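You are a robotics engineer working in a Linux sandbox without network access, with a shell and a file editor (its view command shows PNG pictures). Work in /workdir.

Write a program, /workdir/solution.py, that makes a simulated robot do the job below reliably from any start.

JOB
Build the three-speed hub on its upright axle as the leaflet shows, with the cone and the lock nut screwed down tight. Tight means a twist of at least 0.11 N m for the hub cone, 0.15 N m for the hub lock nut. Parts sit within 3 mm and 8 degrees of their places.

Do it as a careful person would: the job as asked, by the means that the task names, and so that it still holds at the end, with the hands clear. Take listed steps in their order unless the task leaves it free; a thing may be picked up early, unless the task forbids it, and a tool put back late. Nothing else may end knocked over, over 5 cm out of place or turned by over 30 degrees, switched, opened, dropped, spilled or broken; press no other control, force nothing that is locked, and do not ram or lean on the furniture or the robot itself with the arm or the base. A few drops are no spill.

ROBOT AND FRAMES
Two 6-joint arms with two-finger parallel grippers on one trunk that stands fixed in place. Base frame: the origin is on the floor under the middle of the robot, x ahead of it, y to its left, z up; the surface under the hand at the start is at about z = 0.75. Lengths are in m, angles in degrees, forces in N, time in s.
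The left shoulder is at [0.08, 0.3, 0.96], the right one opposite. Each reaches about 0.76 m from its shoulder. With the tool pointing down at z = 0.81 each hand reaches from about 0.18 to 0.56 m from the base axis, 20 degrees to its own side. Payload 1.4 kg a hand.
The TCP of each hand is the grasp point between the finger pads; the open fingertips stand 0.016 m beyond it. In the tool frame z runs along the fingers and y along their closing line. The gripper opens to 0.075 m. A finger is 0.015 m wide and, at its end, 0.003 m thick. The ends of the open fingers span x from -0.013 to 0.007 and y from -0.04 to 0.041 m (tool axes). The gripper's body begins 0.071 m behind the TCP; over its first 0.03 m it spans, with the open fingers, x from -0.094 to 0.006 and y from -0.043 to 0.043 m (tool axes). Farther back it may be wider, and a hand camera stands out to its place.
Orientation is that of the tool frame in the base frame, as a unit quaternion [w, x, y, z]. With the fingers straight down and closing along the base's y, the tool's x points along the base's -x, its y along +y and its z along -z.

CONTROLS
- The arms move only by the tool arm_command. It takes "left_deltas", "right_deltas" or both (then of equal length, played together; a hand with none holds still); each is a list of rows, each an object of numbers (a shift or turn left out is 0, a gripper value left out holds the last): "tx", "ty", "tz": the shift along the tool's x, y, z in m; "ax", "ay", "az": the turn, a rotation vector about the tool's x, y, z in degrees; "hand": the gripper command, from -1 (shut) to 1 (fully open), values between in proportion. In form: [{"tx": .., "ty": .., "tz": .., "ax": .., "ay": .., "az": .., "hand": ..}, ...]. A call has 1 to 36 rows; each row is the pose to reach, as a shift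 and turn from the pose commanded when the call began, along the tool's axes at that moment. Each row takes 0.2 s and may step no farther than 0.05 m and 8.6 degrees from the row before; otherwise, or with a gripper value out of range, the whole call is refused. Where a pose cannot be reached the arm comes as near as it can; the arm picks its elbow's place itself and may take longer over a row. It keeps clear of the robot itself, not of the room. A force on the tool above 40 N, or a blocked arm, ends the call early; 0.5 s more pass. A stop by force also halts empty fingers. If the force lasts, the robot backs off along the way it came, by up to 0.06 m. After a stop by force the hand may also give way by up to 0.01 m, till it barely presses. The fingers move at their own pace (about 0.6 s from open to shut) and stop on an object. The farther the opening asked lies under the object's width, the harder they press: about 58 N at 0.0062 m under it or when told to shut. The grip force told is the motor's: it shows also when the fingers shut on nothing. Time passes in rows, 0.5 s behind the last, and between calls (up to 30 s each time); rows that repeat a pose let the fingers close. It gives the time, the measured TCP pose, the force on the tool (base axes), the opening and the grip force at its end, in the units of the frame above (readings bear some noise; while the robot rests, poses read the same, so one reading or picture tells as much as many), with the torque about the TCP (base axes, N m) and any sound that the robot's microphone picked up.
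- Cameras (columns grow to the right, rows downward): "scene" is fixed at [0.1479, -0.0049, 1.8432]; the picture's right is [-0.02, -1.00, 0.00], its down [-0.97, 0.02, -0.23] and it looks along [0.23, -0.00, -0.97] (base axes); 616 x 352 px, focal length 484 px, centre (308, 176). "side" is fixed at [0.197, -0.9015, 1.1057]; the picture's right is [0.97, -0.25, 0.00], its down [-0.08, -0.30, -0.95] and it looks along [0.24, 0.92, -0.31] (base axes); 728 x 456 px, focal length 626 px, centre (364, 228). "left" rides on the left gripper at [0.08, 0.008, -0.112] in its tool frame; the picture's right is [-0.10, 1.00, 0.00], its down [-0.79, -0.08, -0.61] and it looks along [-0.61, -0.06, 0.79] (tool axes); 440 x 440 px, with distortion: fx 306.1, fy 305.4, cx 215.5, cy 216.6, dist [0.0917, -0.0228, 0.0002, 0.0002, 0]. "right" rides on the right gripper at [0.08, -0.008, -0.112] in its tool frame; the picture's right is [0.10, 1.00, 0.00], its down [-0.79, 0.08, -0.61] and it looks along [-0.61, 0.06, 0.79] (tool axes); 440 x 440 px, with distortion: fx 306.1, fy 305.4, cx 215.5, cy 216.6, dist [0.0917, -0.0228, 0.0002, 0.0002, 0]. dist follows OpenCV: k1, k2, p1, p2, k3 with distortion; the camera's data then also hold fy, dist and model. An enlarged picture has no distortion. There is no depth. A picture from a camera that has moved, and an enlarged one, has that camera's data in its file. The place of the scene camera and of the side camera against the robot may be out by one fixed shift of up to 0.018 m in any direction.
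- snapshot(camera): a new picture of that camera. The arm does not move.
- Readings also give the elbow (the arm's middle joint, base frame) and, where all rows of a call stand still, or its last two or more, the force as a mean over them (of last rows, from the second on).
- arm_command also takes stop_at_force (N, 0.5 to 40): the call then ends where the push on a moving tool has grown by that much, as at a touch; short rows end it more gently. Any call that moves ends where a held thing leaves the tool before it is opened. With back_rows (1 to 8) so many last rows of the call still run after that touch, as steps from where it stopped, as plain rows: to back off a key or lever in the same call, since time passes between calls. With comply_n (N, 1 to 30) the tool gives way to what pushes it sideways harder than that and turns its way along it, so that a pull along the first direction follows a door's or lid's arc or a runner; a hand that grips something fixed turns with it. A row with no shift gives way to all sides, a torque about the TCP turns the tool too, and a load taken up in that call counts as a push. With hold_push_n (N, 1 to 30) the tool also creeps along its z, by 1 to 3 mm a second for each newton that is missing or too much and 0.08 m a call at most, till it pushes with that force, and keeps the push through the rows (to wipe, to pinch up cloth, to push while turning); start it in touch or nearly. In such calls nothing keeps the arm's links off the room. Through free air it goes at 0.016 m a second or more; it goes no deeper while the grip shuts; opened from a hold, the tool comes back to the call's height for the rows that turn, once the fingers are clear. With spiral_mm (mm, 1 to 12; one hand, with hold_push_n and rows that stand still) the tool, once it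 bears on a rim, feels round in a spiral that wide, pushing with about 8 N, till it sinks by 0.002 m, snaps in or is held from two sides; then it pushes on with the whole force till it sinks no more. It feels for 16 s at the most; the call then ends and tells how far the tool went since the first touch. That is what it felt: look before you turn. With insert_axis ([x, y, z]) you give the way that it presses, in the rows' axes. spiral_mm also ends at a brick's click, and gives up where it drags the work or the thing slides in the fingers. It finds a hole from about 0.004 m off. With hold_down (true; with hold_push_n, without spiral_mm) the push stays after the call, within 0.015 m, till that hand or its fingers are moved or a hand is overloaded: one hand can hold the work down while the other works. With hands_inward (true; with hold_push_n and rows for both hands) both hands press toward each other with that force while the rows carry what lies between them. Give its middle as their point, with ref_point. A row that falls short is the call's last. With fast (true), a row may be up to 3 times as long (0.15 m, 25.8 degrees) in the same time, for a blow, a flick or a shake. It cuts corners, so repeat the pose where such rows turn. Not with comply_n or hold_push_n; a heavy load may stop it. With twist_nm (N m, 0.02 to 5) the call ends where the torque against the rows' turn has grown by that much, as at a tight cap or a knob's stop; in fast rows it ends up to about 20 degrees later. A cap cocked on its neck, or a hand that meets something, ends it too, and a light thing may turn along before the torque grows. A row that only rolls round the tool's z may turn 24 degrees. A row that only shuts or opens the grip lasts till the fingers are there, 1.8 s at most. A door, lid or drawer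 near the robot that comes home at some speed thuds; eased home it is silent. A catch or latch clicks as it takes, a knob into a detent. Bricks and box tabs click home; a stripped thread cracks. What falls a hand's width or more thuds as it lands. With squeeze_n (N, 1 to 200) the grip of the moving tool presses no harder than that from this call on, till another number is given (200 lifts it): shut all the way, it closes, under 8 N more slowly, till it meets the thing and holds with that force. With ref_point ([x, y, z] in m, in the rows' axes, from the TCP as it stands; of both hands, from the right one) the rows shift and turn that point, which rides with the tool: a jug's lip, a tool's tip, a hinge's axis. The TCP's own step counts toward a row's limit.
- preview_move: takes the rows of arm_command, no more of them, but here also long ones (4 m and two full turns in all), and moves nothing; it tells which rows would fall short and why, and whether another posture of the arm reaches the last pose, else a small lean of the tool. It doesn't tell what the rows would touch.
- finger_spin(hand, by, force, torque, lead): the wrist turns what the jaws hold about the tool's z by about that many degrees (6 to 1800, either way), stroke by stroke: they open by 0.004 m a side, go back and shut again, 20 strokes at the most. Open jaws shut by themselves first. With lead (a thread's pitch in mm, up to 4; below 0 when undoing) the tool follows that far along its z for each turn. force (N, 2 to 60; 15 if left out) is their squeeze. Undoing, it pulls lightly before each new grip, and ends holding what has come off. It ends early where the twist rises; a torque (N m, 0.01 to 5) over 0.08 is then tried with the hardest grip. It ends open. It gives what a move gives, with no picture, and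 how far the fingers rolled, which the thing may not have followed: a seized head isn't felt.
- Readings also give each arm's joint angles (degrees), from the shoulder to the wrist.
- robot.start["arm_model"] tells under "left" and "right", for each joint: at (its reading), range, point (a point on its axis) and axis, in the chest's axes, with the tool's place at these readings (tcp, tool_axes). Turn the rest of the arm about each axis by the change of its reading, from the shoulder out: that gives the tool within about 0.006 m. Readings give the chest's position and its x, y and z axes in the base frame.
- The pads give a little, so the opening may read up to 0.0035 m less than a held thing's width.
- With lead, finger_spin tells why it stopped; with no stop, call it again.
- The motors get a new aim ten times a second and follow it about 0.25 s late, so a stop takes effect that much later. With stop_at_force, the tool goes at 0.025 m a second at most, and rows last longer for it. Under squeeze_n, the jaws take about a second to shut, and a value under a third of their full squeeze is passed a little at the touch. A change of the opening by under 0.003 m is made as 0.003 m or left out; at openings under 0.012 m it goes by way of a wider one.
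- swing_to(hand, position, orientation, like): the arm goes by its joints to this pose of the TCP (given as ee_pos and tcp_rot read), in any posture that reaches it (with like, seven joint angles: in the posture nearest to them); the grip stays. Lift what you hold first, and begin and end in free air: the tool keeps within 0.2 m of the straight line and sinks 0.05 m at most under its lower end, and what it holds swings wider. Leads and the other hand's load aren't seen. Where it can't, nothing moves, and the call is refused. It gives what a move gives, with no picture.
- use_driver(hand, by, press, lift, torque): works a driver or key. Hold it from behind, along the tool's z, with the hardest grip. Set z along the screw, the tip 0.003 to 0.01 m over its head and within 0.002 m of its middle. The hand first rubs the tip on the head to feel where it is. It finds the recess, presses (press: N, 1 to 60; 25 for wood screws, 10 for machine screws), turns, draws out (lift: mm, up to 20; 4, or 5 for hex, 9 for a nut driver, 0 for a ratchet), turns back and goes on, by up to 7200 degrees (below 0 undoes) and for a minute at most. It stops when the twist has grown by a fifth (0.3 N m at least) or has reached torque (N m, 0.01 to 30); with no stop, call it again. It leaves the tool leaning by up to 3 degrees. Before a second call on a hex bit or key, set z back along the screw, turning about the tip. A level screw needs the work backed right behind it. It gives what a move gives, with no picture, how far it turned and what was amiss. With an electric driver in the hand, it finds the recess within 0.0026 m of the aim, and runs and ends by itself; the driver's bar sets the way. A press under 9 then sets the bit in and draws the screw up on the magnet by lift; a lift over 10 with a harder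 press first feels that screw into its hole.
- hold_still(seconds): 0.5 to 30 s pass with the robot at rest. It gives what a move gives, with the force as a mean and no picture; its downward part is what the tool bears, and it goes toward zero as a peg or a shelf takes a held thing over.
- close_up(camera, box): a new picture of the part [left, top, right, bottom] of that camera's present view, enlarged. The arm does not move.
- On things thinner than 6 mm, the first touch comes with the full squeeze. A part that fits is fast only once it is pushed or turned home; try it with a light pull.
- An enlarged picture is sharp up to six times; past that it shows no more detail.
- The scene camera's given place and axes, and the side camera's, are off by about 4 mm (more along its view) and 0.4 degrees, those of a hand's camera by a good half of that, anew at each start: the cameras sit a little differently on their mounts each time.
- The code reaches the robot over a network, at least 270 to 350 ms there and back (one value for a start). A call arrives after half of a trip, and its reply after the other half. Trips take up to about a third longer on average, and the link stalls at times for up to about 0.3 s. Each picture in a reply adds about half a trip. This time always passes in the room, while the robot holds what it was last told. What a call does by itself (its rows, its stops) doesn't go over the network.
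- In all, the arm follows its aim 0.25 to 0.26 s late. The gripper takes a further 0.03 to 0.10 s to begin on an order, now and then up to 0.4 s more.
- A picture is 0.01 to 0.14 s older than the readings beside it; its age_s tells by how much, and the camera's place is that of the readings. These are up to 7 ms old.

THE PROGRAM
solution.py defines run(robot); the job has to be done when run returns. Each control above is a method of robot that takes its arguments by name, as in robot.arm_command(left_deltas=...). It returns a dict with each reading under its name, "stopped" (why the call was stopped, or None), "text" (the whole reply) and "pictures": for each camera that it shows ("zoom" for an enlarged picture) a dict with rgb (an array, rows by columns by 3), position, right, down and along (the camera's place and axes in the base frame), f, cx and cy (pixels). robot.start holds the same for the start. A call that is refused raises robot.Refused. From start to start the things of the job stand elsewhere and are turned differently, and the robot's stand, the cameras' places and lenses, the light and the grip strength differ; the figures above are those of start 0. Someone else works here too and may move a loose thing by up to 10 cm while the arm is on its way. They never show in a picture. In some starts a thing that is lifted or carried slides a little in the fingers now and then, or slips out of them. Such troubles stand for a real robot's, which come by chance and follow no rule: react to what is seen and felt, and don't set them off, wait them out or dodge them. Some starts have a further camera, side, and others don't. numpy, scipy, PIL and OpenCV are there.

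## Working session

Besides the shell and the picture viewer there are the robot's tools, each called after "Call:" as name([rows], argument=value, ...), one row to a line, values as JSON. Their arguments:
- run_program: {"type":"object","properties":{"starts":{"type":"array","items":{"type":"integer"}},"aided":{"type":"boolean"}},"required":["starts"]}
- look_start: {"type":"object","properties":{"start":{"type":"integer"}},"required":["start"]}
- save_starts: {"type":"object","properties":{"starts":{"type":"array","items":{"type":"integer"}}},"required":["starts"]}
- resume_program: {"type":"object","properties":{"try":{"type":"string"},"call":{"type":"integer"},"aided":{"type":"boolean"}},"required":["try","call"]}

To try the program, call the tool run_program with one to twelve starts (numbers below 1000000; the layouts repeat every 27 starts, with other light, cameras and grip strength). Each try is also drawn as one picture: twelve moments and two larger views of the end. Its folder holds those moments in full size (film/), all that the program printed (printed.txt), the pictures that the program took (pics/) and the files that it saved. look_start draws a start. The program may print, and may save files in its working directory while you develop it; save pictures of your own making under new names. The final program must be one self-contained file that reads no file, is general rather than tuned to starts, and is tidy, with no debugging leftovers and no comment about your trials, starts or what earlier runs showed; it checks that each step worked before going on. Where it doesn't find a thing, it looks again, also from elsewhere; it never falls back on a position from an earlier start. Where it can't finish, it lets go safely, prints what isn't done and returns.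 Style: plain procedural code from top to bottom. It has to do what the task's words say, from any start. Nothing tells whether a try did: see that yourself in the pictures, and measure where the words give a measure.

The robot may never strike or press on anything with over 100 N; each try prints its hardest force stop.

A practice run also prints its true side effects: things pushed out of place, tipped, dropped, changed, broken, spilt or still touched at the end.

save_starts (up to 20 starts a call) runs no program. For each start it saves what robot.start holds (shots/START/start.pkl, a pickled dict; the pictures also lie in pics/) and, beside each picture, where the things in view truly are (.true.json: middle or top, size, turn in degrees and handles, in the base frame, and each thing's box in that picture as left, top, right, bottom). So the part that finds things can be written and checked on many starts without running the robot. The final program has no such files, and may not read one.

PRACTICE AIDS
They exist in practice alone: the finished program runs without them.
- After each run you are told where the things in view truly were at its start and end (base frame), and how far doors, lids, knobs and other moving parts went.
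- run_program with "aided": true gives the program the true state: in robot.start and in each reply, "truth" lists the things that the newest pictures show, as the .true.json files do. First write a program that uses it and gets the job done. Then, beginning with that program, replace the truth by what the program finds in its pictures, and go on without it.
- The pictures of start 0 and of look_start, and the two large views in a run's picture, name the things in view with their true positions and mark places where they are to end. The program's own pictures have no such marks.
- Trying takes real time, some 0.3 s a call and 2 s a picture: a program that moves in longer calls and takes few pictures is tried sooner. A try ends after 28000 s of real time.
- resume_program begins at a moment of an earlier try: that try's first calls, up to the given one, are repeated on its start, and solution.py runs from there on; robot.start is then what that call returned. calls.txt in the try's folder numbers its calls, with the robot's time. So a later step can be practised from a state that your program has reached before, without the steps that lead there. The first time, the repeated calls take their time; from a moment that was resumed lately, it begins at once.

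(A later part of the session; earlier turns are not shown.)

```bash
cd /workdir; grep -a -B7 -A4 "no clear way" runs/071_start515/log.txt | cut -c1-170; grep -a -B8 -A3 "met something" runs/071_start514/log.txt | cut -c1-170; sed -n '/^def plan_route/,/^def park/p' src/e_room.py
```

```text
CHECKPOINT 5 call 367 t 523.8
372 534 preview right [201.21 114.23 766.73] 168.26 35.0 7 right hand would fall short: row 7 (row 7: the arm would meet the robot's body; short by 0.01 m and 0.0 degrees
373 534 preview right [201.42 113.15 766.35] 158.26 40.0 7 right hand would fall short: row 7 (row 7: the arm would meet the robot's body; short by 0.01 m and 0.0 degrees
374 534 preview right [201.71 114.12 766.35] 168.26 40.0 7 right hand would fall short: row 6 (row 6: joint 4 at its end (1 is at the shoulder); short by 0.01 m and 3.0 d
375 534 preview right [201.9 112.95 765.85] 158.26 45.0 7 every row is in reach
376 534 preview right [202.35 112.78 765.24] 158.26 50.0 7 every row is in reach
376 534 WAY planet carrier right 40 70 4.0 16.69 5.89
Trouble: the right arm has no clear way.
378 538 preview right [201.21 114.23 766.73] 168.26 35.0 7 right hand would fall short: row 7 (row 7: the arm would meet the robot's body; short by 0.006 m and 0.0 degree
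379 538 preview right [201.42 113.15 766.35] 158.26 40.0 7 every row is in reach
380 538 preview right [201.71 114.12 766.35] 168.26 40.0 7 right hand would fall short: row 6 (row 6: joint 4 at its end (1 is at the shoulder); short by 0.01 m and 3.0 d
381 538 preview right [201.9 112.95 765.85] 158.26 45.0 7 every row is in reach
337 492 width 32.6 53.7
339 493 hand right sliding clutch 0.75 [1.98 1. -0.77 0.55 -0.53 -0.17]
348 510 lower -2 [0.4 -0.6 25.7 3.] [0.6 -0.2 19.5 0.7] [0.5 0.5 13.8 -0.2] [0.3 0.1 7.6 0.5] [0.4 0. 3.3 1.5] [1.6 -0.3 -1. 2.8] [0.3 0.6 -1.2 4.1] [1. 0.1 -1.2 4.4]
352 514 look right sliding clutch 0.75 [-0.14 0.15 -0.2 0.51 -0.23 0.54]
354 520 WAY sliding clutch right 40 90 4.0 17.78 3.67
357 527 look right sliding clutch 0.79 [-1.44 1.7 -0.18 0.25 0.08 -0.03]
359 530 steer [-3.3 2.4 -5.9] [-1.1 -0.4 -2.6] [-0.3 0.2 0.7 0. 0.3 -0.]
   [call 360 arm_command] stopped=stopped in row 2 (right hand): the arm was blocked; the commanded pose is now the measured one []
Trouble: the fingers met something on their way to the sliding clutch.
361 533 adrift right True [-1.31 -1.49 -3.49 -0.32 0.29 -0.12]
364 540 WAY sliding clutch right 35 90 4.0 17.78 4.28
367 548 look right sliding clutch 0.79 [0.06 0.14 0.03 0.37 0.11 0.03]
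def plan_route(job, arm, start, goal):
    """Corner poses of the lowest way to the goal that is in reach and clear, or None. A tight end may get a sidestep."""
    solids, points = riding_solids(arm), obstacles(job, arm)
    ends = [(T, clearance(job, T, solids, points)) for T in (start, goal)]
    lowest = min(start[2, 3], goal[2, 3])
    heights = [lowest] + [z for z in (830, 870, 910, 950, 990, 1030) if z > lowest + 5]

    def is_clear(corners, margin, widening):
        joints = None
        for T in (T for A, B in zip(corners, corners[1:]) for T in between(arm, A, B, 10, 4)):
            needed = min([margin] + [gap - 1.5 + np.linalg.norm((T - end)[:3, 3] * widening) for end, gap in ends])
            _, joints, spare = command_for(arm, T, joints)
            if spare < 0.5 or clearance(job, T, solids, points) < needed:
                return False
        return True

    steps = [pose(70 * toward(arm.outward * angle) + 20 * UP) for angle in (90, 65, 115, -90, -65, -115, 40, 180)]
    doors = [(step @ start, goal) if ends[0][1] < ends[1][1] else (start, step @ goal) for step in steps]
    for first, last in [(start, goal)] + doors:
        for room in ((14, (0.2, 0.2, 0.02)), (6, (0.12, 0.12, 0.004))):
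            if is_clear([start, first], *room) and is_clear([last, goal], *room):
                for within, height in product((1000, 330), heights):
                    corners = [first, lifted(arm, first, height, within), lifted(arm, last, height, within), last]
                    if is_clear(corners, *room):
                        return [start, *corners, goal]
    return None


def travel(job, arm, goal, settle=2):
    """Takes the tool to a pose through free air, aiming higher by as much as its load pulls it down."""
    if arm.adrift or np.linalg.norm(difference(tool_now(arm), arm.aim)[:3]) > 6:
        note("adrift", arm.side, arm.adrift, difference(tool_now(arm), arm.aim))
        regain_command(arm)
    if arm.held:
        sags = np.arange(arm.aim[2, 3] - tool_now(arm)[2, 3], 0, -3)
        goal = next((raised(goal, sag) for sag in sags if reaches(arm, raised(goal, sag), 1.5)), goal)
    corners = plan_route(job, arm, arm.aim, goal)
    if corners is None:
        raise Trouble(f"the {arm.side} arm has no clear way")
    rows = []
    for A, B in zip(corners, corners[1:]):
        if np.abs(difference(A, B)).max() > 0.5:
            rows += between(arm, A, B, 25 if arm.held else 35, 7.5) + [B]
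    if not follow(arm, rows + [goal] * settle):
        raise Trouble(f"the {arm.side} arm was stopped on its way: {arm.reply['stopped']}")


def parking_pose(arm):
```

```bash
cd /workdir; cp -r src src_072; python3 fin.py /workdir/solution.py; cp solution.py final_072.py; diff final_069.py solution.py; python3 -c "import solution"
```

```text
2706 lines; longest 130 False
9c9
< from itertools import product
---
> from itertools import chain, islice, product
947,955c947,956
<     """The middle of the stand's blue foot, roughly, or None."""
<     tint = tints(view)[..., :2] - grey
<     blue = cv2.morphologyEx(((tint[..., 0] < -0.13) & (tint[..., 1] < -0.13)).astype(np.uint8), cv2.MORPH_CLOSE, np.ones((9, 9)))
<     count, labels, stats, _ = cv2.connectedComponentsWithStats(blue)
<     for k in 1 + np.argsort(-stats[1:count, cv2.CC_STAT_AREA])[:3]:
<         points = on_level(view, np.argwhere(labels == k)[:, ::-1], TABLE + 5)
<         low, high = np.percentile(points[:, :2], (1, 99), axis=0)
<         if (high - low > (50, 70)).all() and (high - low < 170).all():
<             return pose((*(low + high) / 2, TABLE))
---
>     """The middle of the stand's blue foot, roughly, or None. Its drawings on the leaflet seem to lie out of reach."""
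>     blueness = (grey - tints(view)[..., :2]).min(2)
>     for least in (0.13, 0.08):
>         blue = cv2.morphologyEx((blueness > least).astype(np.uint8), cv2.MORPH_CLOSE, np.ones((9, 9)))
>         count, labels, stats, _ = cv2.connectedComponentsWithStats(blue)
>         for k in 1 + np.argsort(-stats[1:count, cv2.CC_STAT_AREA])[:3]:
>             points = on_level(view, np.argwhere(labels == k)[:, ::-1], TABLE + 5)
>             low, high = np.percentile(points[:, :2], (1, 99), axis=0)
>             if (high - low > (40, 60)).all() and (high - low < 170).all() and low[0] < 620:
>                 return pose((*(low + high) / 2, TABLE))
2217a2219,2234
> def turn_by_gaps(view, T, planets):
>     """How far the carrier has turned from pose T (camera frame), told by which of its pins show brass. 0 unless that is clear."""
>     brass = np.clip((tints(view)[..., 1] - view.arm.grey[1] - 0.65) * 10, -1, 1)
>     drums = [(np.eye(4), 7.4, SUN_TOP - SEATS[CARRIER.name], 0), (np.eye(4), 4.7, 60, 0)]
>     drums += [(pin, 7, 12, 1) if any(pin is planet.seat for planet in planets) else (pin, 2.2, 19, 0) for pin in PLANET_PINS]
>     turns, scores = np.arange(-180, 180, 5), []
>     for turn in turns:
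>         turned, expected = T @ spin(turn), np.zeros(brass.shape, np.uint8)
>         for place, radius, height, filled in sorted(drums, key=lambda drum: -np.linalg.norm(inverse(turned @ drum[0])[:2, 3])):
>             corners = apply(turned @ place, [(*corner, z) for corner in circle(radius, corners=12) for z in (0, height)])
>             cv2.fillConvexPoly(expected, cv2.convexHull(to_pixels(view, corners).round().astype(np.int32)), filled)
>         scores.append(brass[expected > 0].sum() / (14 * view.f / T[2, 3]) ** 2)
>     scores = np.array(scores)
>     return turns[scores.argmax()] * (scores.max() > max(scores[np.abs(turns) <= 10].max(), 0) + 0.2)
> 
> 
2230a2248,2250
>     partly_filled = kind is CARRIER and 0 < len(riders) < 3 and all(rider.done for rider in riders)
>     if partly_filled:
>         guess = guess @ spin(turn_by_gaps(view, inverse(bias @ view.eye) @ guess, riders))
2247a2268,2269
>     if partly_filled:
>         set_pose(job, part, part.pose @ spin(turn_by_gaps(view, inverse(pose(x[6:]) @ bias @ view.eye) @ part.pose, riders)))
2541a2564,2573
> def resting_places(job, arm):
>     """Poses on free spots of the table at which the arm can set the held part down, the handiest first."""
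>     part, yaw, pitch = arm.held, yaw_of(arm.hold), pitch_of(arm.hold)
>     for width, most, turns in ((240, 10, (0,)), (380, 40, (0, 45, -45, 90, -90))):
>         for spot, turn in product(free_spots(job, part, width, most), turns):
>             at = pose((*spot, TABLE), (0, 0, bearing(arm, spot) + turn - yaw)) @ pose((-part.kind.middle, 0, 0))
>             if best_grips(job, arm, part, at, pitch, [round(yaw) % 360]):
>                 yield at
> 
> 
2543,2544c2575,2576
<     """Lifts the held part clear and sets it down on a free spot of the table."""
<     part, hold = arm.held, arm.hold
---
>     """Lifts the held part clear and sets it down on a free spot of the table or, failing that, where it was taken from."""
>     part = arm.held
2549,2554c2581,2584
<     for spot in free_spots(job, part):
<         at = pose((*spot, TABLE), (0, 0, bearing(arm, spot) - yaw_of(hold))) @ pose((-part.kind.middle, 0, 0))
<         if best_grips(job, arm, part, at, pitch_of(hold), [round(yaw_of(hold)) % 360]):
<             make_room(job, arm, raised(at, 25) @ hold)
<             if plan_route(job, arm, arm.aim, raised(at, 25) @ hold):
<                 return put_down(job, arm, at)
---
>     for at in chain(islice(resting_places(job, arm), 12), [part.pose] if part.pose[2, 3] < TABLE + 3 else []):
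>         make_room(job, arm, raised(at, 25) @ arm.hold)
>         if plan_route(job, arm, arm.aim, raised(at, 25) @ arm.hold):
>             return put_down(job, arm, at)
2559c2589
<     """Moves the tool a little way up, outward or back, wherever that gives it more room."""
---
>     """Moves the tool a little way up, outward or back, wherever that gives it more room. A held part stays over the table."""
2561c2591
<     for shift in ((0, 0, 30), (0, 50 * arm.outward, 10), (-40, 0, 10)):
---
>     for shift in np.array([(0, 0, 30), (0, 50 * arm.outward, 10), (-40, 0, 10)]):
2563c2593,2595
<         gaps = [clearance(job, pose(np.multiply(shift, share)) @ start, solids, points) for share in np.linspace(0, 1, 6)]
---
>         if arm.held and shift[:2].any() and not within_table(job, held_pose(arm)[:3, 3] + 2 * shift):
>             continue
>         gaps = [clearance(job, pose(shift * share) @ start, solids, points) for share in np.linspace(0, 1, 6)]
```

Call:
run_program(starts=[525,526,527,528,529,530,531,532,533,534,535,536], aided=false)

```text
start 525: the program ran to its end; ended at 910 s after 580 calls; force stops 0; side effects: gearhub carrier is still touched; picture: runs/072_start525/film.png
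truly, at the start (base frame, m): large hub ball cage middle [0.332, 0.053, 0.753], turned 111.0 degrees; sprocket driver middle [0.294, -0.015, 0.762], turned 5.0 degrees; brass ball ring middle [0.252, 0.181, 0.756], turned 127.0 degrees; red clutch spring middle [0.42, 0.404, 0.754], turned 103.0 degrees; sliding clutch middle [0.264, 0.3, 0.754], turned 85.0 degrees; planet carrier middle [0.434, -0.039, 0.764], turned 91.0 degrees; toothed gear ring middle [0.376, -0.132, 0.771], turned 16.0 degrees; pawl plate middle [0.547, 0.219, 0.759], turned -21.0 degrees; hub shell middle [0.273, -0.255, 0.792], turned 178.0 degrees; small hub ball cage middle [0.376, 0.068, 0.753], turned -172.0 degrees; green axle spacer middle [0.543, 0.151, 0.754], turned 10.0 degrees; planet gear middle [0.331, 0.344, 0.756], turned -42.0 degrees; planet gear middle [0.323, 0.111, 0.756], turned -149.0 degrees; planet gear middle [0.38, 0.129, 0.756], turned 99.0 degrees; blue pawl middle [0.517, -0.08, 0.755], turned 21.0 degrees; blue pawl middle [0.478, -0.361, 0.755], turned -62.0 degrees
truly, at the end (base frame, m): large hub ball cage middle [0.445, 0.095, 0.782], turned 145.0 degrees; sprocket driver middle [0.445, 0.095, 0.793], turned -28.0 degrees; brass ball ring middle [0.446, 0.095, 0.795], turned -159.0 degrees; red clutch spring middle [0.445, 0.095, 0.81], turned 84.0 degrees; sliding clutch middle [0.445, 0.095, 0.819], turned -8.0 degrees; planet carrier middle [0.325, 0.3, 0.957], turned -176.0 degrees; toothed gear ring middle [0.376, -0.132, 0.771], turned 16.0 degrees; pawl plate middle [0.547, 0.219, 0.759], turned -21.0 degrees; hub shell middle [0.273, -0.255, 0.792], turned 178.0 degrees; small hub ball cage middle [0.376, 0.068, 0.753], turned -172.0 degrees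; green axle spacer middle [0.543, 0.151, 0.754], turned 10.0 degrees; planet gear middle [0.331, 0.344, 0.756], turned -42.0 degrees; planet gear middle [0.323, 0.111, 0.756], turned -149.0 degrees; planet gear middle [0.38, 0.129, 0.756], turned 99.0 degrees; blue pawl middle [0.517, -0.08, 0.755], turned 21.0 degrees; blue pawl middle [0.478, -0.361, 0.755], turned -62.0 degrees
Trouble: the planet carrier slipped out of the fingers.
Trouble: no planet carrier is to be seen.
Trouble: no planet carrier is to be seen.
Trouble: no planet carrier is to be seen.
Trouble: no planet carrier is to be seen.
Trouble: no planet carrier is to be seen.
Trouble: no planet carrier is to be seen.
Trouble: no planet carrier is to be seen.
Trouble: no planet carrier is to be seen.
Trouble: no planet carrier is to be seen.
Trouble: no planet carrier is to be seen.
Trouble: no planet carrier is to be seen.
Trouble: no planet carrier is to be seen.
Trouble: no planet carrier is to be seen.
Not done: planet carrier, planet gear, planet gear, planet gear, gear ring, pawl plate, blue pawl, blue pawl, hub shell, small ball cage, hub cone, green spacer, lock nut.

start 526: the program ran to its end; ended at 2302 s after 1508 calls; force stops 0; side effects: none; picture: runs/072_start526/film.png
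truly, at the start (base frame, m): large hub ball cage middle [0.28, 0.127, 0.753], turned 50.0 degrees; sprocket driver middle [0.473, 0.281, 0.762], turned 93.0 degrees; brass ball ring middle [0.628, 0.334, 0.756], turned -153.0 degrees; red clutch spring middle [0.414, 0.104, 0.754], turned 58.0 degrees; sliding clutch middle [0.352, 0.288, 0.754], turned -142.0 degrees; planet carrier middle [0.557, 0.127, 0.764], turned 84.0 degrees; toothed gear ring middle [0.438, -0.195, 0.771], turned -10.0 degrees; pawl plate middle [0.3, -0.005, 0.759], turned 135.0 degrees; hub shell middle [0.272, -0.138, 0.792], turned 94.0 degrees; small hub ball cage middle [0.556, 0.04, 0.753], turned 53.0 degrees; green axle spacer middle [0.426, -0.083, 0.754], turned 11.0 degrees; planet gear middle [0.504, 0.033, 0.756], turned -8.0 degrees; planet gear middle [0.46, -0.137, 0.756], turned -144.0 degrees; planet gear middle [0.423, 0.063, 0.756], turned -78.0 degrees; blue pawl middle [0.338, -0.134, 0.755], turned 94.0 degrees; hub cone middle [0.539, -0.278, 0.755], turned -39.0 degrees
truly, at the end (base frame, m): large hub ball cage middle [0.445, -0.005, 0.782], turned 91.0 degrees; sprocket driver middle [0.445, -0.005, 0.793], turned 84.0 degrees; brass ball ring middle [0.445, -0.005, 0.795], turned -171.0 degrees; red clutch spring middle [0.445, -0.005, 0.81], turned 78.0 degrees; sliding clutch middle [0.445, -0.005, 0.819], turned -170.0 degrees; planet carrier middle [0.445, -0.005, 0.836], turned 131.0 degrees; toothed gear ring middle [0.445, -0.005, 0.822], turned -8.0 degrees; pawl plate middle [0.445, -0.005, 0.851], turned 10.0 degrees; hub shell middle [0.445, -0.005, 0.835], turned 71.0 degrees; small hub ball cage middle [0.445, -0.005, 0.876], turned 65.0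 degrees; green axle spacer middle [0.445, -0.005, 0.895], turned -57.0 degrees; planet gear middle [0.442, 0.009, 0.837], turned -43.0 degrees; planet gear middle [0.435, -0.015, 0.837], turned -54.0 degrees; planet gear middle [0.459, -0.01, 0.837], turned 164.0 degrees; blue pawl middle [0.431, -0.013, 0.855], turned -169.0 degrees; blue pawl middle [0.459, 0.002, 0.855], turned 13.0 degrees
Trouble: the large ball cage is not where it lay.
The hub is built and screwed tight.

start 527: the program ran to its end; ended at 2203 s after 1406 calls; force stops 0; side effects: none; picture: runs/072_start527/film.png
truly, at the start (base frame, m): large hub ball cage middle [0.584, 0.028, 0.753], turned -162.0 degrees; sprocket driver middle [0.533, 0.26, 0.762], turned 148.0 degrees; brass ball ring middle [0.541, 0.157, 0.756], turned 127.0 degrees; red clutch spring middle [0.393, 0.12, 0.754], turned -100.0 degrees; sliding clutch middle [0.433, 0.231, 0.754], turned 8.0 degrees; planet carrier middle [0.494, 0.388, 0.764], turned -142.0 degrees; toothed gear ring middle [0.362, -0.157, 0.771], turned -145.0 degrees; pawl plate middle [0.511, -0.186, 0.759], turned 121.0 degrees; hub shell middle [0.695, -0.235, 0.792], turned -102.0 degrees; small hub ball cage middle [0.608, -0.234, 0.753], turned -164.0 degrees; green axle spacer middle [0.546, -0.024, 0.754], turned -176.0 degrees; planet gear middle [0.432, 0.385, 0.756], turned -160.0 degrees; planet gear middle [0.273, -0.005, 0.756], turned 23.0 degrees; planet gear middle [0.381, 0.163, 0.756], turned 2.0 degrees; hub cone middle [0.511, -0.268, 0.755], turned 101.0 degrees; hub lock nut middle [0.351, -0.029, 0.754], turned 141.0 degrees
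truly, at the end (base frame, m): sprocket driver middle [0.495, 0.045, 0.793], turned 130.0 degrees; brass ball ring middle [0.495, 0.045, 0.795], turned 125.0 degrees; sliding clutch middle [0.495, 0.045, 0.819], turned -51.0 degrees; planet carrier middle [0.495, 0.045, 0.836], turned 90.0 degrees; toothed gear ring middle [0.494, 0.045, 0.822], turned -147.0 degrees; pawl plate middle [0.495, 0.045, 0.851], turned -29.0 degrees; hub shell middle [0.495, 0.045, 0.835], turned -81.0 degrees; small hub ball cage middle [0.495, 0.045, 0.876], turned -144.0 degrees; green axle spacer middle [0.495, 0.045, 0.895], turned 173.0 degrees; planet gear middle [0.502, 0.033, 0.837], turned -48.0 degrees; planet gear middle [0.481, 0.046, 0.837], turned -50.0 degrees; planet gear middle [0.502, 0.058, 0.837], turned -94.0 degrees; hub cone middle [0.495, 0.045, 0.886], turned 133.0 degrees; hub lock nut middle [0.495, 0.045, 0.903], turned 175.0 degrees
The hub is built and screwed tight.

start 528: the program ran to its end; ended at 2521 s after 1522 calls; force stops 0; side effects: none; picture: runs/072_start528/film.png
truly, at the start (base frame, m): large hub ball cage middle [0.401, 0.252, 0.753], turned 78.0 degrees; sprocket driver middle [0.525, 0.262, 0.762], turned -45.0 degrees; brass ball ring middle [0.482, 0.412, 0.756], turned -78.0 degrees; red clutch spring middle [0.557, -0.055, 0.754], turned -97.0 degrees; sliding clutch middle [0.441, 0.189, 0.754], turned 161.0 degrees; planet carrier middle [0.26, 0.028, 0.764], turned -176.0 degrees; toothed gear ring middle [0.435, -0.161, 0.771], turned -44.0 degrees; pawl plate middle [0.417, -0.236, 0.759], turned -72.0 degrees; hub shell middle [0.262, -0.071, 0.792], turned 85.0 degrees; small hub ball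 cage middle [0.494, 0.141, 0.753], turned 75.0 degrees; green axle spacer middle [0.314, 0.073, 0.754], turned 107.0 degrees; planet gear middle [0.348, -0.089, 0.756], turned 98.0 degrees; planet gear middle [0.294, 0.272, 0.756], turned 112.0 degrees; planet gear middle [0.389, 0.136, 0.756], turned -5.0 degrees; blue pawl middle [0.497, -0.236, 0.755], turned -5.0 degrees; blue pawl middle [0.568, 0.046, 0.755], turned 31.0 degrees
truly, at the end (base frame, m): large hub ball cage middle [0.445, 0.045, 0.782], turned 78.0 degrees; sprocket driver middle [0.445, 0.045, 0.793], turned -57.0 degrees; brass ball ring middle [0.446, 0.045, 0.795], turned -102.0 degrees; red clutch spring middle [0.445, 0.045, 0.81], turned -83.0 degrees; sliding clutch middle [0.445, 0.045, 0.819], turned -147.0 degrees; planet carrier middle [0.445, 0.045, 0.836], turned -84.0 degrees; toothed gear ring middle [0.445, 0.045, 0.822], turned -44.0 degrees; pawl plate middle [0.445, 0.045, 0.851], turned 158.0 degrees; hub shell middle [0.445, 0.045, 0.835], turned 130.0 degrees; small hub ball cage middle [0.445, 0.045, 0.876], turned 88.0 degrees; green axle spacer middle [0.446, 0.045, 0.895], turned 140.0 degrees; planet gear middle [0.459, 0.047, 0.837], turned -151.0 degrees; planet gear middle [0.436, 0.057, 0.837], turned 112.0 degrees; planet gear middle [0.439, 0.032, 0.837], turned 6.0 degrees; blue pawl middle [0.461, 0.044, 0.855], turned -21.0 degrees; blue pawl middle [0.429, 0.046, 0.855], turned 157.0 degrees
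Trouble: the pawl plate slipped out of the fingers.
The hub is built and screwed tight.

start 529: the program ran to its end; ended at 2420 s after 1467 calls; force stops 0; side effects: none; picture: runs/072_start529/film.png
truly, at the start (base frame, m): large hub ball cage middle [0.478, 0.412, 0.753], turned -156.0 degrees; sprocket driver middle [0.615, 0.176, 0.762], turned -51.0 degrees; brass ball ring middle [0.575, 0.348, 0.756], turned 111.0 degrees; red clutch spring middle [0.403, -0.107, 0.754], turned 5.0 degrees; sliding clutch middle [0.535, 0.158, 0.754], turned 160.0 degrees; planet carrier middle [0.591, -0.119, 0.764], turned -124.0 degrees; toothed gear ring middle [0.555, -0.013, 0.771], turned -69.0 degrees; pawl plate middle [0.626, -0.306, 0.759], turned 175.0 degrees; hub shell middle [0.348, -0.185, 0.792], turned -6.0 degrees; small hub ball cage middle [0.584, -0.232, 0.753], turned 138.0 degrees; green axle spacer middle [0.291, 0.018, 0.754], turned 156.0 degrees; planet gear middle [0.423, 0.123, 0.756], turned -80.0 degrees; planet gear middle [0.402, 0.324, 0.756], turned -153.0 degrees; blue pawl middle [0.538, -0.262, 0.755], turned 169.0 degrees; hub cone middle [0.385, 0.156, 0.755], turned -172.0 degrees; stabiliser nut middle [0.095, -0.52, 0.754], turned 180.0 degrees
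truly, at the end (base frame, m): large hub ball cage middle [0.495, 0.045, 0.782], turned 172.0 degrees; sprocket driver middle [0.495, 0.045, 0.793], turned -60.0 degrees; brass ball ring middle [0.495, 0.045, 0.795], turned 103.0 degrees; sliding clutch middle [0.495, 0.045, 0.819], turned -154.0 degrees; planet carrier middle [0.495, 0.045, 0.836], turned -100.0 degrees; toothed gear ring middle [0.495, 0.045, 0.822], turned -77.0 degrees; pawl plate middle [0.496, 0.045, 0.851], turned 20.0 degrees; hub shell middle [0.495, 0.045, 0.835], turned 5.0 degrees; small hub ball cage middle [0.495, 0.045, 0.876], turned 159.0 degrees; green axle spacer middle [0.495, 0.044, 0.895], turned -162.0 degrees; planet gear middle [0.51, 0.043, 0.837], turned 117.0 degrees; planet gear middle [0.491, 0.059, 0.837], turned 137.0 degrees; blue pawl middle [0.508, 0.055, 0.855], turned 25.0 degrees; hub cone middle [0.495, 0.045, 0.886], turned -167.0 degrees; hub lock nut middle [0.495, 0.045, 0.903], turned -4.0 degrees; stabiliser nut middle [0.095, -0.52, 0.754], turned 180.0 degrees
Trouble: the blue pawl is not where it lay.
The hub is built and screwed tight.

start 530: the program ran to its end; ended at 2276 s after 1420 calls; force stops 0; side effects: none; picture: runs/072_start530/film.png
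truly, at the start (base frame, m): large hub ball cage middle [0.357, -0.014, 0.753], turned 100.0 degrees; sprocket driver middle [0.485, 0.12, 0.762], turned 82.0 degrees; brass ball ring middle [0.494, 0.225, 0.756], turned 113.0 degrees; red clutch spring middle [0.394, 0.197, 0.754], turned 53.0 degrees; sliding clutch middle [0.421, 0.263, 0.754], turned -8.0 degrees; planet carrier middle [0.295, 0.071, 0.764], turned -57.0 degrees; toothed gear ring middle [0.42, -0.208, 0.771], turned -92.0 degrees; pawl plate middle [0.338, -0.087, 0.759], turned 66.0 degrees; hub shell middle [0.342, -0.309, 0.792], turned 178.0 degrees; small hub ball cage middle [0.452, -0.318, 0.753], turned 57.0 degrees; green axle spacer middle [0.236, -0.042, 0.754], turned -34.0 degrees; planet gear middle [0.568, -0.124, 0.756], turned 91.0 degrees; planet gear middle [0.384, 0.406, 0.756], turned 42.0 degrees; planet gear middle [0.576, 0.011, 0.756], turned -161.0 degrees; blue pawl middle [0.635, -0.32, 0.755], turned -147.0 degrees; blue pawl middle [0.275, 0.006, 0.755], turned -135.0 degrees
truly, at the end (base frame, m): large hub ball cage middle [0.445, -0.005, 0.782], turned 80.0 degrees; sprocket driver middle [0.445, -0.005, 0.793], turned 83.0 degrees; brass ball ring middle [0.445, -0.005, 0.795], turned 103.0 degrees; red clutch spring middle [0.445, -0.005, 0.81], turned 48.0 degrees; sliding clutch middle [0.445, -0.005, 0.819], turned -31.0 degrees; planet carrier middle [0.445, -0.005, 0.836], turned 12.0 degrees; toothed gear ring middle [0.446, -0.005, 0.822], turned -81.0 degrees; pawl plate middle [0.445, -0.005, 0.851], turned 11.0 degrees; hub shell middle [0.446, -0.005, 0.835], turned -154.0 degrees; small hub ball cage middle [0.445, -0.005, 0.876], turned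 75.0 degrees; green axle spacer middle [0.445, -0.005, 0.895], turned -115.0 degrees; planet gear middle [0.459, -0.009, 0.837], turned -115.0 degrees; planet gear middle [0.435, -0.015, 0.837], turned 70.0 degrees; planet gear middle [0.442, 0.009, 0.837], turned 74.0 degrees; blue pawl middle [0.459, 0.003, 0.855], turned 12.0 degrees; blue pawl middle [0.432, -0.013, 0.855], turned -167.0 degrees
The hub is built and screwed tight.

start 531: the program ran to its end; ended at 2310 s after 1403 calls; force stops 0; side effects: none; picture: runs/072_start531/film.png
truly, at the start (base frame, m): large hub ball cage middle [0.608, 0.103, 0.753], turned 44.0 degrees; sprocket driver middle [0.575, 0.323, 0.762], turned -20.0 degrees; brass ball ring middle [0.463, 0.412, 0.756], turned -146.0 degrees; red clutch spring middle [0.344, 0.193, 0.754], turned -179.0 degrees; sliding clutch middle [0.494, 0.241, 0.754], turned 46.0 degrees; planet carrier middle [0.685, 0.387, 0.764], turned 128.0 degrees; toothed gear ring middle [0.409, 0.137, 0.771], turned 145.0 degrees; pawl plate middle [0.387, 0.275, 0.759], turned -159.0 degrees; hub shell middle [0.433, -0.222, 0.792], turned 77.0 degrees; small hub ball cage middle [0.525, -0.029, 0.753], turned 9.0 degrees; green axle spacer middle [0.599, -0.21, 0.754], turned 161.0 degrees; planet gear middle [0.618, 0.253, 0.756], turned -144.0 degrees; planet gear middle [0.448, 0.077, 0.756], turned 84.0 degrees; blue pawl middle [0.563, -0.051, 0.755], turned -60.0 degrees; blue pawl middle [0.435, -0.06, 0.755], turned -65.0 degrees; hub cone middle [0.526, 0.167, 0.755], turned -84.0 degrees
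truly, at the end (base frame, m): large hub ball cage middle [0.495, 0.095, 0.782], turned 60.0 degrees; sprocket driver middle [0.495, 0.095, 0.793], turned -41.0 degrees; brass ball ring middle [0.495, 0.095, 0.795], turned 180.0 degrees; red clutch spring middle [0.495, 0.095, 0.81], turned -155.0 degrees; sliding clutch middle [0.495, 0.095, 0.819], turned 31.0 degrees; planet carrier middle [0.495, 0.095, 0.836], turned 142.0 degrees; toothed gear ring middle [0.495, 0.095, 0.822], turned 153.0 degrees; pawl plate middle [0.495, 0.095, 0.851], turned 22.0 degrees; hub shell middle [0.495, 0.095, 0.835], turned 102.0 degrees; small hub ball cage middle [0.495, 0.095, 0.876], turned 26.0 degrees; green axle spacer middle [0.495, 0.094, 0.895], turned 179.0 degrees; planet gear middle [0.509, 0.093, 0.837], turned 16.0 degrees; planet gear middle [0.49, 0.109, 0.837], turned 4.0 degrees; planet gear middle [0.486, 0.084, 0.837], turned -177.0 degrees; blue pawl middle [0.483, 0.084, 0.855], turned -155.0 degrees; blue pawl middle [0.507, 0.106, 0.855], turned 23.0 degrees
The hub is built and screwed tight.

start 532: the program ran to its end; ended at 2469 s after 1514 calls; force stops 0; side effects: none; picture: runs/072_start532/film.png
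truly, at the start (base frame, m): large hub ball cage middle [0.279, 0.044, 0.753], turned -15.0 degrees; sprocket driver middle [0.446, 0.224, 0.762], turned -44.0 degrees; brass ball ring middle [0.464, 0.388, 0.756], turned -19.0 degrees; red clutch spring middle [0.622, -0.049, 0.754], turned 4.0 degrees; sliding clutch middle [0.589, 0.123, 0.754], turned 92.0 degrees; planet carrier middle [0.63, 0.042, 0.764], turned 8.0 degrees; toothed gear ring middle [0.406, -0.135, 0.771], turned -180.0 degrees; pawl plate middle [0.492, -0.179, 0.759], turned 71.0 degrees; hub shell middle [0.505, -0.091, 0.793], turned -36.0 degrees; small hub ball cage middle [0.412, -0.288, 0.753], turned 151.0 degrees; green axle spacer middle [0.626, -0.215, 0.754], turned 152.0 degrees; planet gear middle [0.356, -0.175, 0.756], turned 151.0 degrees; planet gear middle [0.355, -0.062, 0.756], turned -125.0 degrees; planet gear middle [0.557, 0.052, 0.756], turned 135.0 degrees; blue pawl middle [0.367, -0.01, 0.755], turned -82.0 degrees; blue pawl middle [0.315, -0.333, 0.755], turned 70.0 degrees
truly, at the end (base frame, m): large hub ball cage middle [0.495, -0.005, 0.782], turned -54.0 degrees; sprocket driver middle [0.495, -0.005, 0.793], turned -56.0 degrees; brass ball ring middle [0.495, -0.005, 0.795], turned -55.0 degrees; red clutch spring middle [0.495, -0.005, 0.81], turned -11.0 degrees; sliding clutch middle [0.495, -0.005, 0.819], turned 94.0 degrees; planet carrier middle [0.495, -0.005, 0.836], turned -43.0 degrees; toothed gear ring middle [0.495, -0.005, 0.822], turned 175.0 degrees; pawl plate middle [0.495, -0.005, 0.851], turned -164.0 degrees; hub shell middle [0.495, -0.005, 0.835], turned -41.0 degrees; small hub ball cage middle [0.495, -0.005, 0.876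], turned 177.0 degrees; green axle spacer middle [0.495, -0.005, 0.895], turned 164.0 degrees; planet gear middle [0.481, -0.002, 0.837], turned 116.0 degrees; planet gear middle [0.504, 0.006, 0.837], turned 152.0 degrees; planet gear middle [0.499, -0.019, 0.837], turned -93.0 degrees; blue pawl middle [0.508, 0.004, 0.855], turned 19.0 degrees; blue pawl middle [0.481, -0.015, 0.855], turned -163.0 degrees
Trouble: the lock nut can't be lined up.
The hub is built and screwed tight.

start 533: the program ran to its end; ended at 2411 s after 1507 calls; force stops 0; side effects: none; picture: runs/072_start533/film.png
truly, at the start (base frame, m): large hub ball cage middle [0.342, 0.313, 0.753], turned -101.0 degrees; sprocket driver middle [0.302, -0.049, 0.762], turned 14.0 degrees; brass ball ring middle [0.442, 0.249, 0.756], turned 169.0 degrees; red clutch spring middle [0.384, -0.105, 0.754], turned -150.0 degrees; sliding clutch middle [0.391, 0.023, 0.754], turned -26.0 degrees; planet carrier middle [0.573, 0.347, 0.764], turned -72.0 degrees; toothed gear ring middle [0.283, 0.04, 0.771], turned 138.0 degrees; pawl plate middle [0.421, -0.305, 0.759], turned 48.0 degrees; hub shell middle [0.56, -0.386, 0.792], turned 118.0 degrees; small hub ball cage middle [0.463, -0.077, 0.753], turned 20.0 degrees; green axle spacer middle [0.518, -0.121, 0.754], turned 115.0 degrees; planet gear middle [0.392, 0.131, 0.756], turned 48.0 degrees; blue pawl middle [0.432, 0.167, 0.755], turned 76.0 degrees; blue pawl middle [0.467, -0.15, 0.755], turned 148.0 degrees; hub cone middle [0.521, 0.02, 0.755], turned 143.0 degrees; hub lock nut middle [0.363, -0.319, 0.754], turned -149.0 degrees
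truly, at the end (base frame, m): large hub ball cage middle [0.445, -0.005, 0.782], turned -119.0 degrees; sprocket driver middle [0.445, -0.005, 0.793], turned -25.0 degrees; brass ball ring middle [0.445, -0.005, 0.795], turned 145.0 degrees; red clutch spring middle [0.445, -0.005, 0.81], turned -164.0 degrees; sliding clutch middle [0.445, -0.005, 0.819], turned -69.0 degrees; planet carrier middle [0.445, -0.005, 0.836], turned 153.0 degrees; toothed gear ring middle [0.444, -0.005, 0.822], turned 91.0 degrees; pawl plate middle [0.445, -0.005, 0.851], turned 153.0 degrees; hub shell middle [0.445, -0.005, 0.835], turned 162.0 degrees; small hub ball cage middle [0.445, -0.005, 0.876], turned -54.0 degrees; green axle spacer middle [0.446, -0.005, 0.895], turned 93.0 degrees; planet gear middle [0.459, -0.004, 0.837], turned -99.0 degrees; planet gear middle [0.436, 0.007, 0.837], turned -121.0 degrees; planet gear middle [0.438, -0.018, 0.837], turned 176.0 degrees; blue pawl middle [0.429, -0.002, 0.855], turned 154.0 degrees; blue pawl middle [0.46, -0.007, 0.855], turned -25.0 degrees
The hub is built and screwed tight.

start 534: the program ran to its end; ended at 2347 s after 1483 calls; force stops 0; side effects: none; picture: runs/072_start534/film.png
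truly, at the start (base frame, m): large hub ball cage middle [0.372, 0.281, 0.753], turned -174.0 degrees; sprocket driver middle [0.455, -0.041, 0.762], turned -85.0 degrees; brass ball ring middle [0.483, 0.526, 0.756], turned -15.0 degrees; red clutch spring middle [0.514, 0.109, 0.754], turned 60.0 degrees; sliding clutch middle [0.505, 0.406, 0.754], turned -121.0 degrees; planet carrier middle [0.445, 0.171, 0.764], turned -3.0 degrees; toothed gear ring middle [0.257, -0.173, 0.771], turned -115.0 degrees; pawl plate middle [0.367, 0.21, 0.759], turned 175.0 degrees; hub shell middle [0.552, -0.169, 0.792], turned 6.0 degrees; small hub ball cage middle [0.365, -0.158, 0.753], turned -39.0 degrees; green axle spacer middle [0.446, -0.173, 0.754], turned -59.0 degrees; planet gear middle [0.403, 0.459, 0.756], turned 4.0 degrees; planet gear middle [0.541, 0.454, 0.756], turned 106.0 degrees; planet gear middle [0.458, 0.271, 0.756], turned 68.0 degrees; blue pawl middle [0.555, 0.142, 0.755], turned 101.0 degrees; blue pawl middle [0.41, 0.266, 0.755], turned -9.0 degrees
truly, at the end (base frame, m): large hub ball cage middle [0.445, 0.095, 0.782], turned 179.0 degrees; sprocket driver middle [0.445, 0.095, 0.793], turned -85.0 degrees; brass ball ring middle [0.446, 0.095, 0.795], turned -87.0 degrees; red clutch spring middle [0.445, 0.095, 0.81], turned 107.0 degrees; sliding clutch middle [0.445, 0.095, 0.819], turned 131.0 degrees; planet carrier middle [0.445, 0.095, 0.836], turned 20.0 degrees; toothed gear ring middle [0.445, 0.095, 0.822], turned -158.0 degrees; pawl plate middle [0.445, 0.094, 0.851], turned 20.0 degrees; hub shell middle [0.445, 0.095, 0.835], turned 22.0 degrees; small hub ball cage middle [0.445, 0.095, 0.876], turned 12.0 degrees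; green axle spacer middle [0.445, 0.095, 0.895], turned -49.0 degrees; planet gear middle [0.44, 0.108, 0.837], turned -91.0 degrees; planet gear middle [0.459, 0.093, 0.837], turned -103.0 degrees; blue pawl middle [0.457, 0.105, 0.855], turned 21.0 degrees; blue pawl middle [0.432, 0.084, 0.855], turned -161.0 degrees; hub cone middle [0.445, 0.095, 0.886], turned 121.0 degrees
The hub is built and screwed tight.

start 535: the program ran to its end; ended at 2339 s after 1520 calls; force stops 0; side effects: none; picture: runs/072_start535/film.png
truly, at the start (base frame, m): large hub ball cage middle [0.43, -0.136, 0.753], turned 38.0 degrees; sprocket driver middle [0.306, 0.203, 0.762], turned 38.0 degrees; brass ball ring middle [0.458, 0.25, 0.756], turned -106.0 degrees; red clutch spring middle [0.375, -0.137, 0.754], turned 144.0 degrees; sliding clutch middle [0.505, -0.057, 0.754], turned 61.0 degrees; planet carrier middle [0.343, 0.364, 0.764], turned -44.0 degrees; toothed gear ring middle [0.54, -0.348, 0.771], turned 29.0 degrees; pawl plate middle [0.395, 0.155, 0.759], turned 165.0 degrees; hub shell middle [0.561, -0.447, 0.792], turned 52.0 degrees; green axle spacer middle [0.472, -0.372, 0.754], turned 133.0 degrees; planet gear middle [0.505, -0.106, 0.756], turned 180.0 degrees; planet gear middle [0.429, 0.1, 0.756], turned -96.0 degrees; hub cone middle [0.443, -0.256, 0.755], turned 23.0 degrees; hub lock nut middle [0.274, -0.162, 0.754], turned -159.0 degrees; hub leaflet middle [0.714, -0.009, 0.883], turned -87.0 degrees
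truly, at the end (base frame, m): large hub ball cage middle [0.445, -0.055, 0.782], turned 30.0 degrees; sprocket driver middle [0.445, -0.055, 0.793], turned 79.0 degrees; brass ball ring middle [0.445, -0.055, 0.795], turned -123.0 degrees; red clutch spring middle [0.445, -0.055, 0.81], turned 125.0 degrees; sliding clutch middle [0.445, -0.055, 0.819], turned -148.0 degrees; planet carrier middle [0.445, -0.055, 0.836], turned -29.0 degrees; toothed gear ring middle [0.445, -0.055, 0.822], turned 47.0 degrees; pawl plate middle [0.445, -0.055, 0.851], turned -30.0 degrees; hub shell middle [0.445, -0.055, 0.835], turned 86.0 degrees; small hub ball cage middle [0.445, -0.055, 0.876], turned -119.0 degrees; green axle spacer middle [0.446, -0.055, 0.895], turned 155.0 degrees; planet gear middle [0.431, -0.056, 0.837], turned 30.0 degrees; planet gear middle [0.453, -0.068, 0.837], turned -28.0 degrees; blue pawl middle [0.461, -0.059, 0.855], turned -28.0 degrees; hub cone middle [0.445, -0.055, 0.886], turned 27.0 degrees; hub lock nut middle [0.445, -0.055, 0.903], turned 83.0 degrees
The hub is built and screwed tight.

start 536: the program ran to its end; ended at 2597 s after 1582 calls; force stops 0; side effects: none; picture: runs/072_start536/film.png
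truly, at the start (base frame, m): large hub ball cage middle [0.622, 0.083, 0.753], turned 122.0 degrees; sprocket driver middle [0.662, 0.405, 0.762], turned 2.0 degrees; brass ball ring middle [0.546, 0.45, 0.756], turned 117.0 degrees; red clutch spring middle [0.548, -0.007, 0.754], turned -47.0 degrees; sliding clutch middle [0.367, 0.234, 0.754], turned 107.0 degrees; planet carrier middle [0.386, 0.305, 0.764], turned -134.0 degrees; toothed gear ring middle [0.454, 0.207, 0.771], turned -76.0 degrees; pawl plate middle [0.399, 0.002, 0.759], turned -141.0 degrees; hub shell middle [0.527, -0.276, 0.792], turned 7.0 degrees; small hub ball cage middle [0.61, -0.077, 0.753], turned -65.0 degrees; green axle spacer middle [0.448, -0.079, 0.754], turned 22.0 degrees; planet gear middle [0.452, 0.304, 0.756], turned -30.0 degrees; planet gear middle [0.451, 0.123, 0.756], turned -116.0 degrees; blue pawl middle [0.313, 0.021, 0.755], turned 44.0 degrees; blue pawl middle [0.503, 0.032, 0.755], turned 93.0 degrees; hub cone middle [0.591, 0.132, 0.755], turned 108.0 degrees
truly, at the end (base frame, m): large hub ball cage middle [0.495, 0.095, 0.782], turned 143.0 degrees; sprocket driver middle [0.495, 0.095, 0.793], turned -21.0 degrees; brass ball ring middle [0.495, 0.095, 0.795], turned 85.0 degrees; red clutch spring middle [0.495, 0.095, 0.81], turned 3.0 degrees; sliding clutch middle [0.495, 0.095, 0.819], turned 136.0 degrees; planet carrier middle [0.495, 0.095, 0.836], turned -146.0 degrees; toothed gear ring middle [0.494, 0.095, 0.822], turned -82.0 degrees; pawl plate middle [0.495, 0.095, 0.851], turned -24.0 degrees; hub shell middle [0.495, 0.095, 0.835], turned 42.0 degrees; small hub ball cage middle [0.495, 0.095, 0.876], turned -49.0 degrees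; green axle spacer middle [0.494, 0.095, 0.895], turned 57.0 degrees; planet gear middle [0.481, 0.095, 0.837], turned -30.0 degrees; planet gear middle [0.503, 0.084, 0.837], turned 11.0 degrees; blue pawl middle [0.511, 0.094, 0.855], turned -25.0 degrees; blue pawl middle [0.479, 0.097, 0.855], turned 156.0 degrees; hub cone middle [0.495, 0.095, 0.886], turned 90.0 degrees
Trouble: the blue pawl does not get down to the table.
Trouble: the red spring can't be lined up.
Trouble: the hub cone is not where it lay.
The hub is built and screwed tight.
```

```bash
cd /workdir && cmp solution.py final_072.py && echo same && wc -l solution.py && ls runs/072_start525 && tail -30 runs/072_start525/printed.txt
```

```text
same
2705 solution.py
calls.txt
film
film.png
pics
printed.txt
solution.py
Trouble: the planet carrier slipped out of the fingers.
Trouble: no planet carrier is to be seen.
Trouble: no planet carrier is to be seen.
Trouble: no planet carrier is to be seen.
Trouble: no planet carrier is to be seen.
Trouble: no planet carrier is to be seen.
Trouble: no planet carrier is to be seen.
Trouble: no planet carrier is to be seen.
Trouble: no planet carrier is to be seen.
Trouble: no planet carrier is to be seen.
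Trouble: no planet carrier is to be seen.
Trouble: no planet carrier is to be seen.
Trouble: no planet carrier is to be seen.
Trouble: no planet carrier is to be seen.
Not done: planet carrier, planet gear, planet gear, planet gear, gear ring, pawl plate, blue pawl, blue pawl, hub shell, small ball cage, hub cone, green spacer, lock nut.
```

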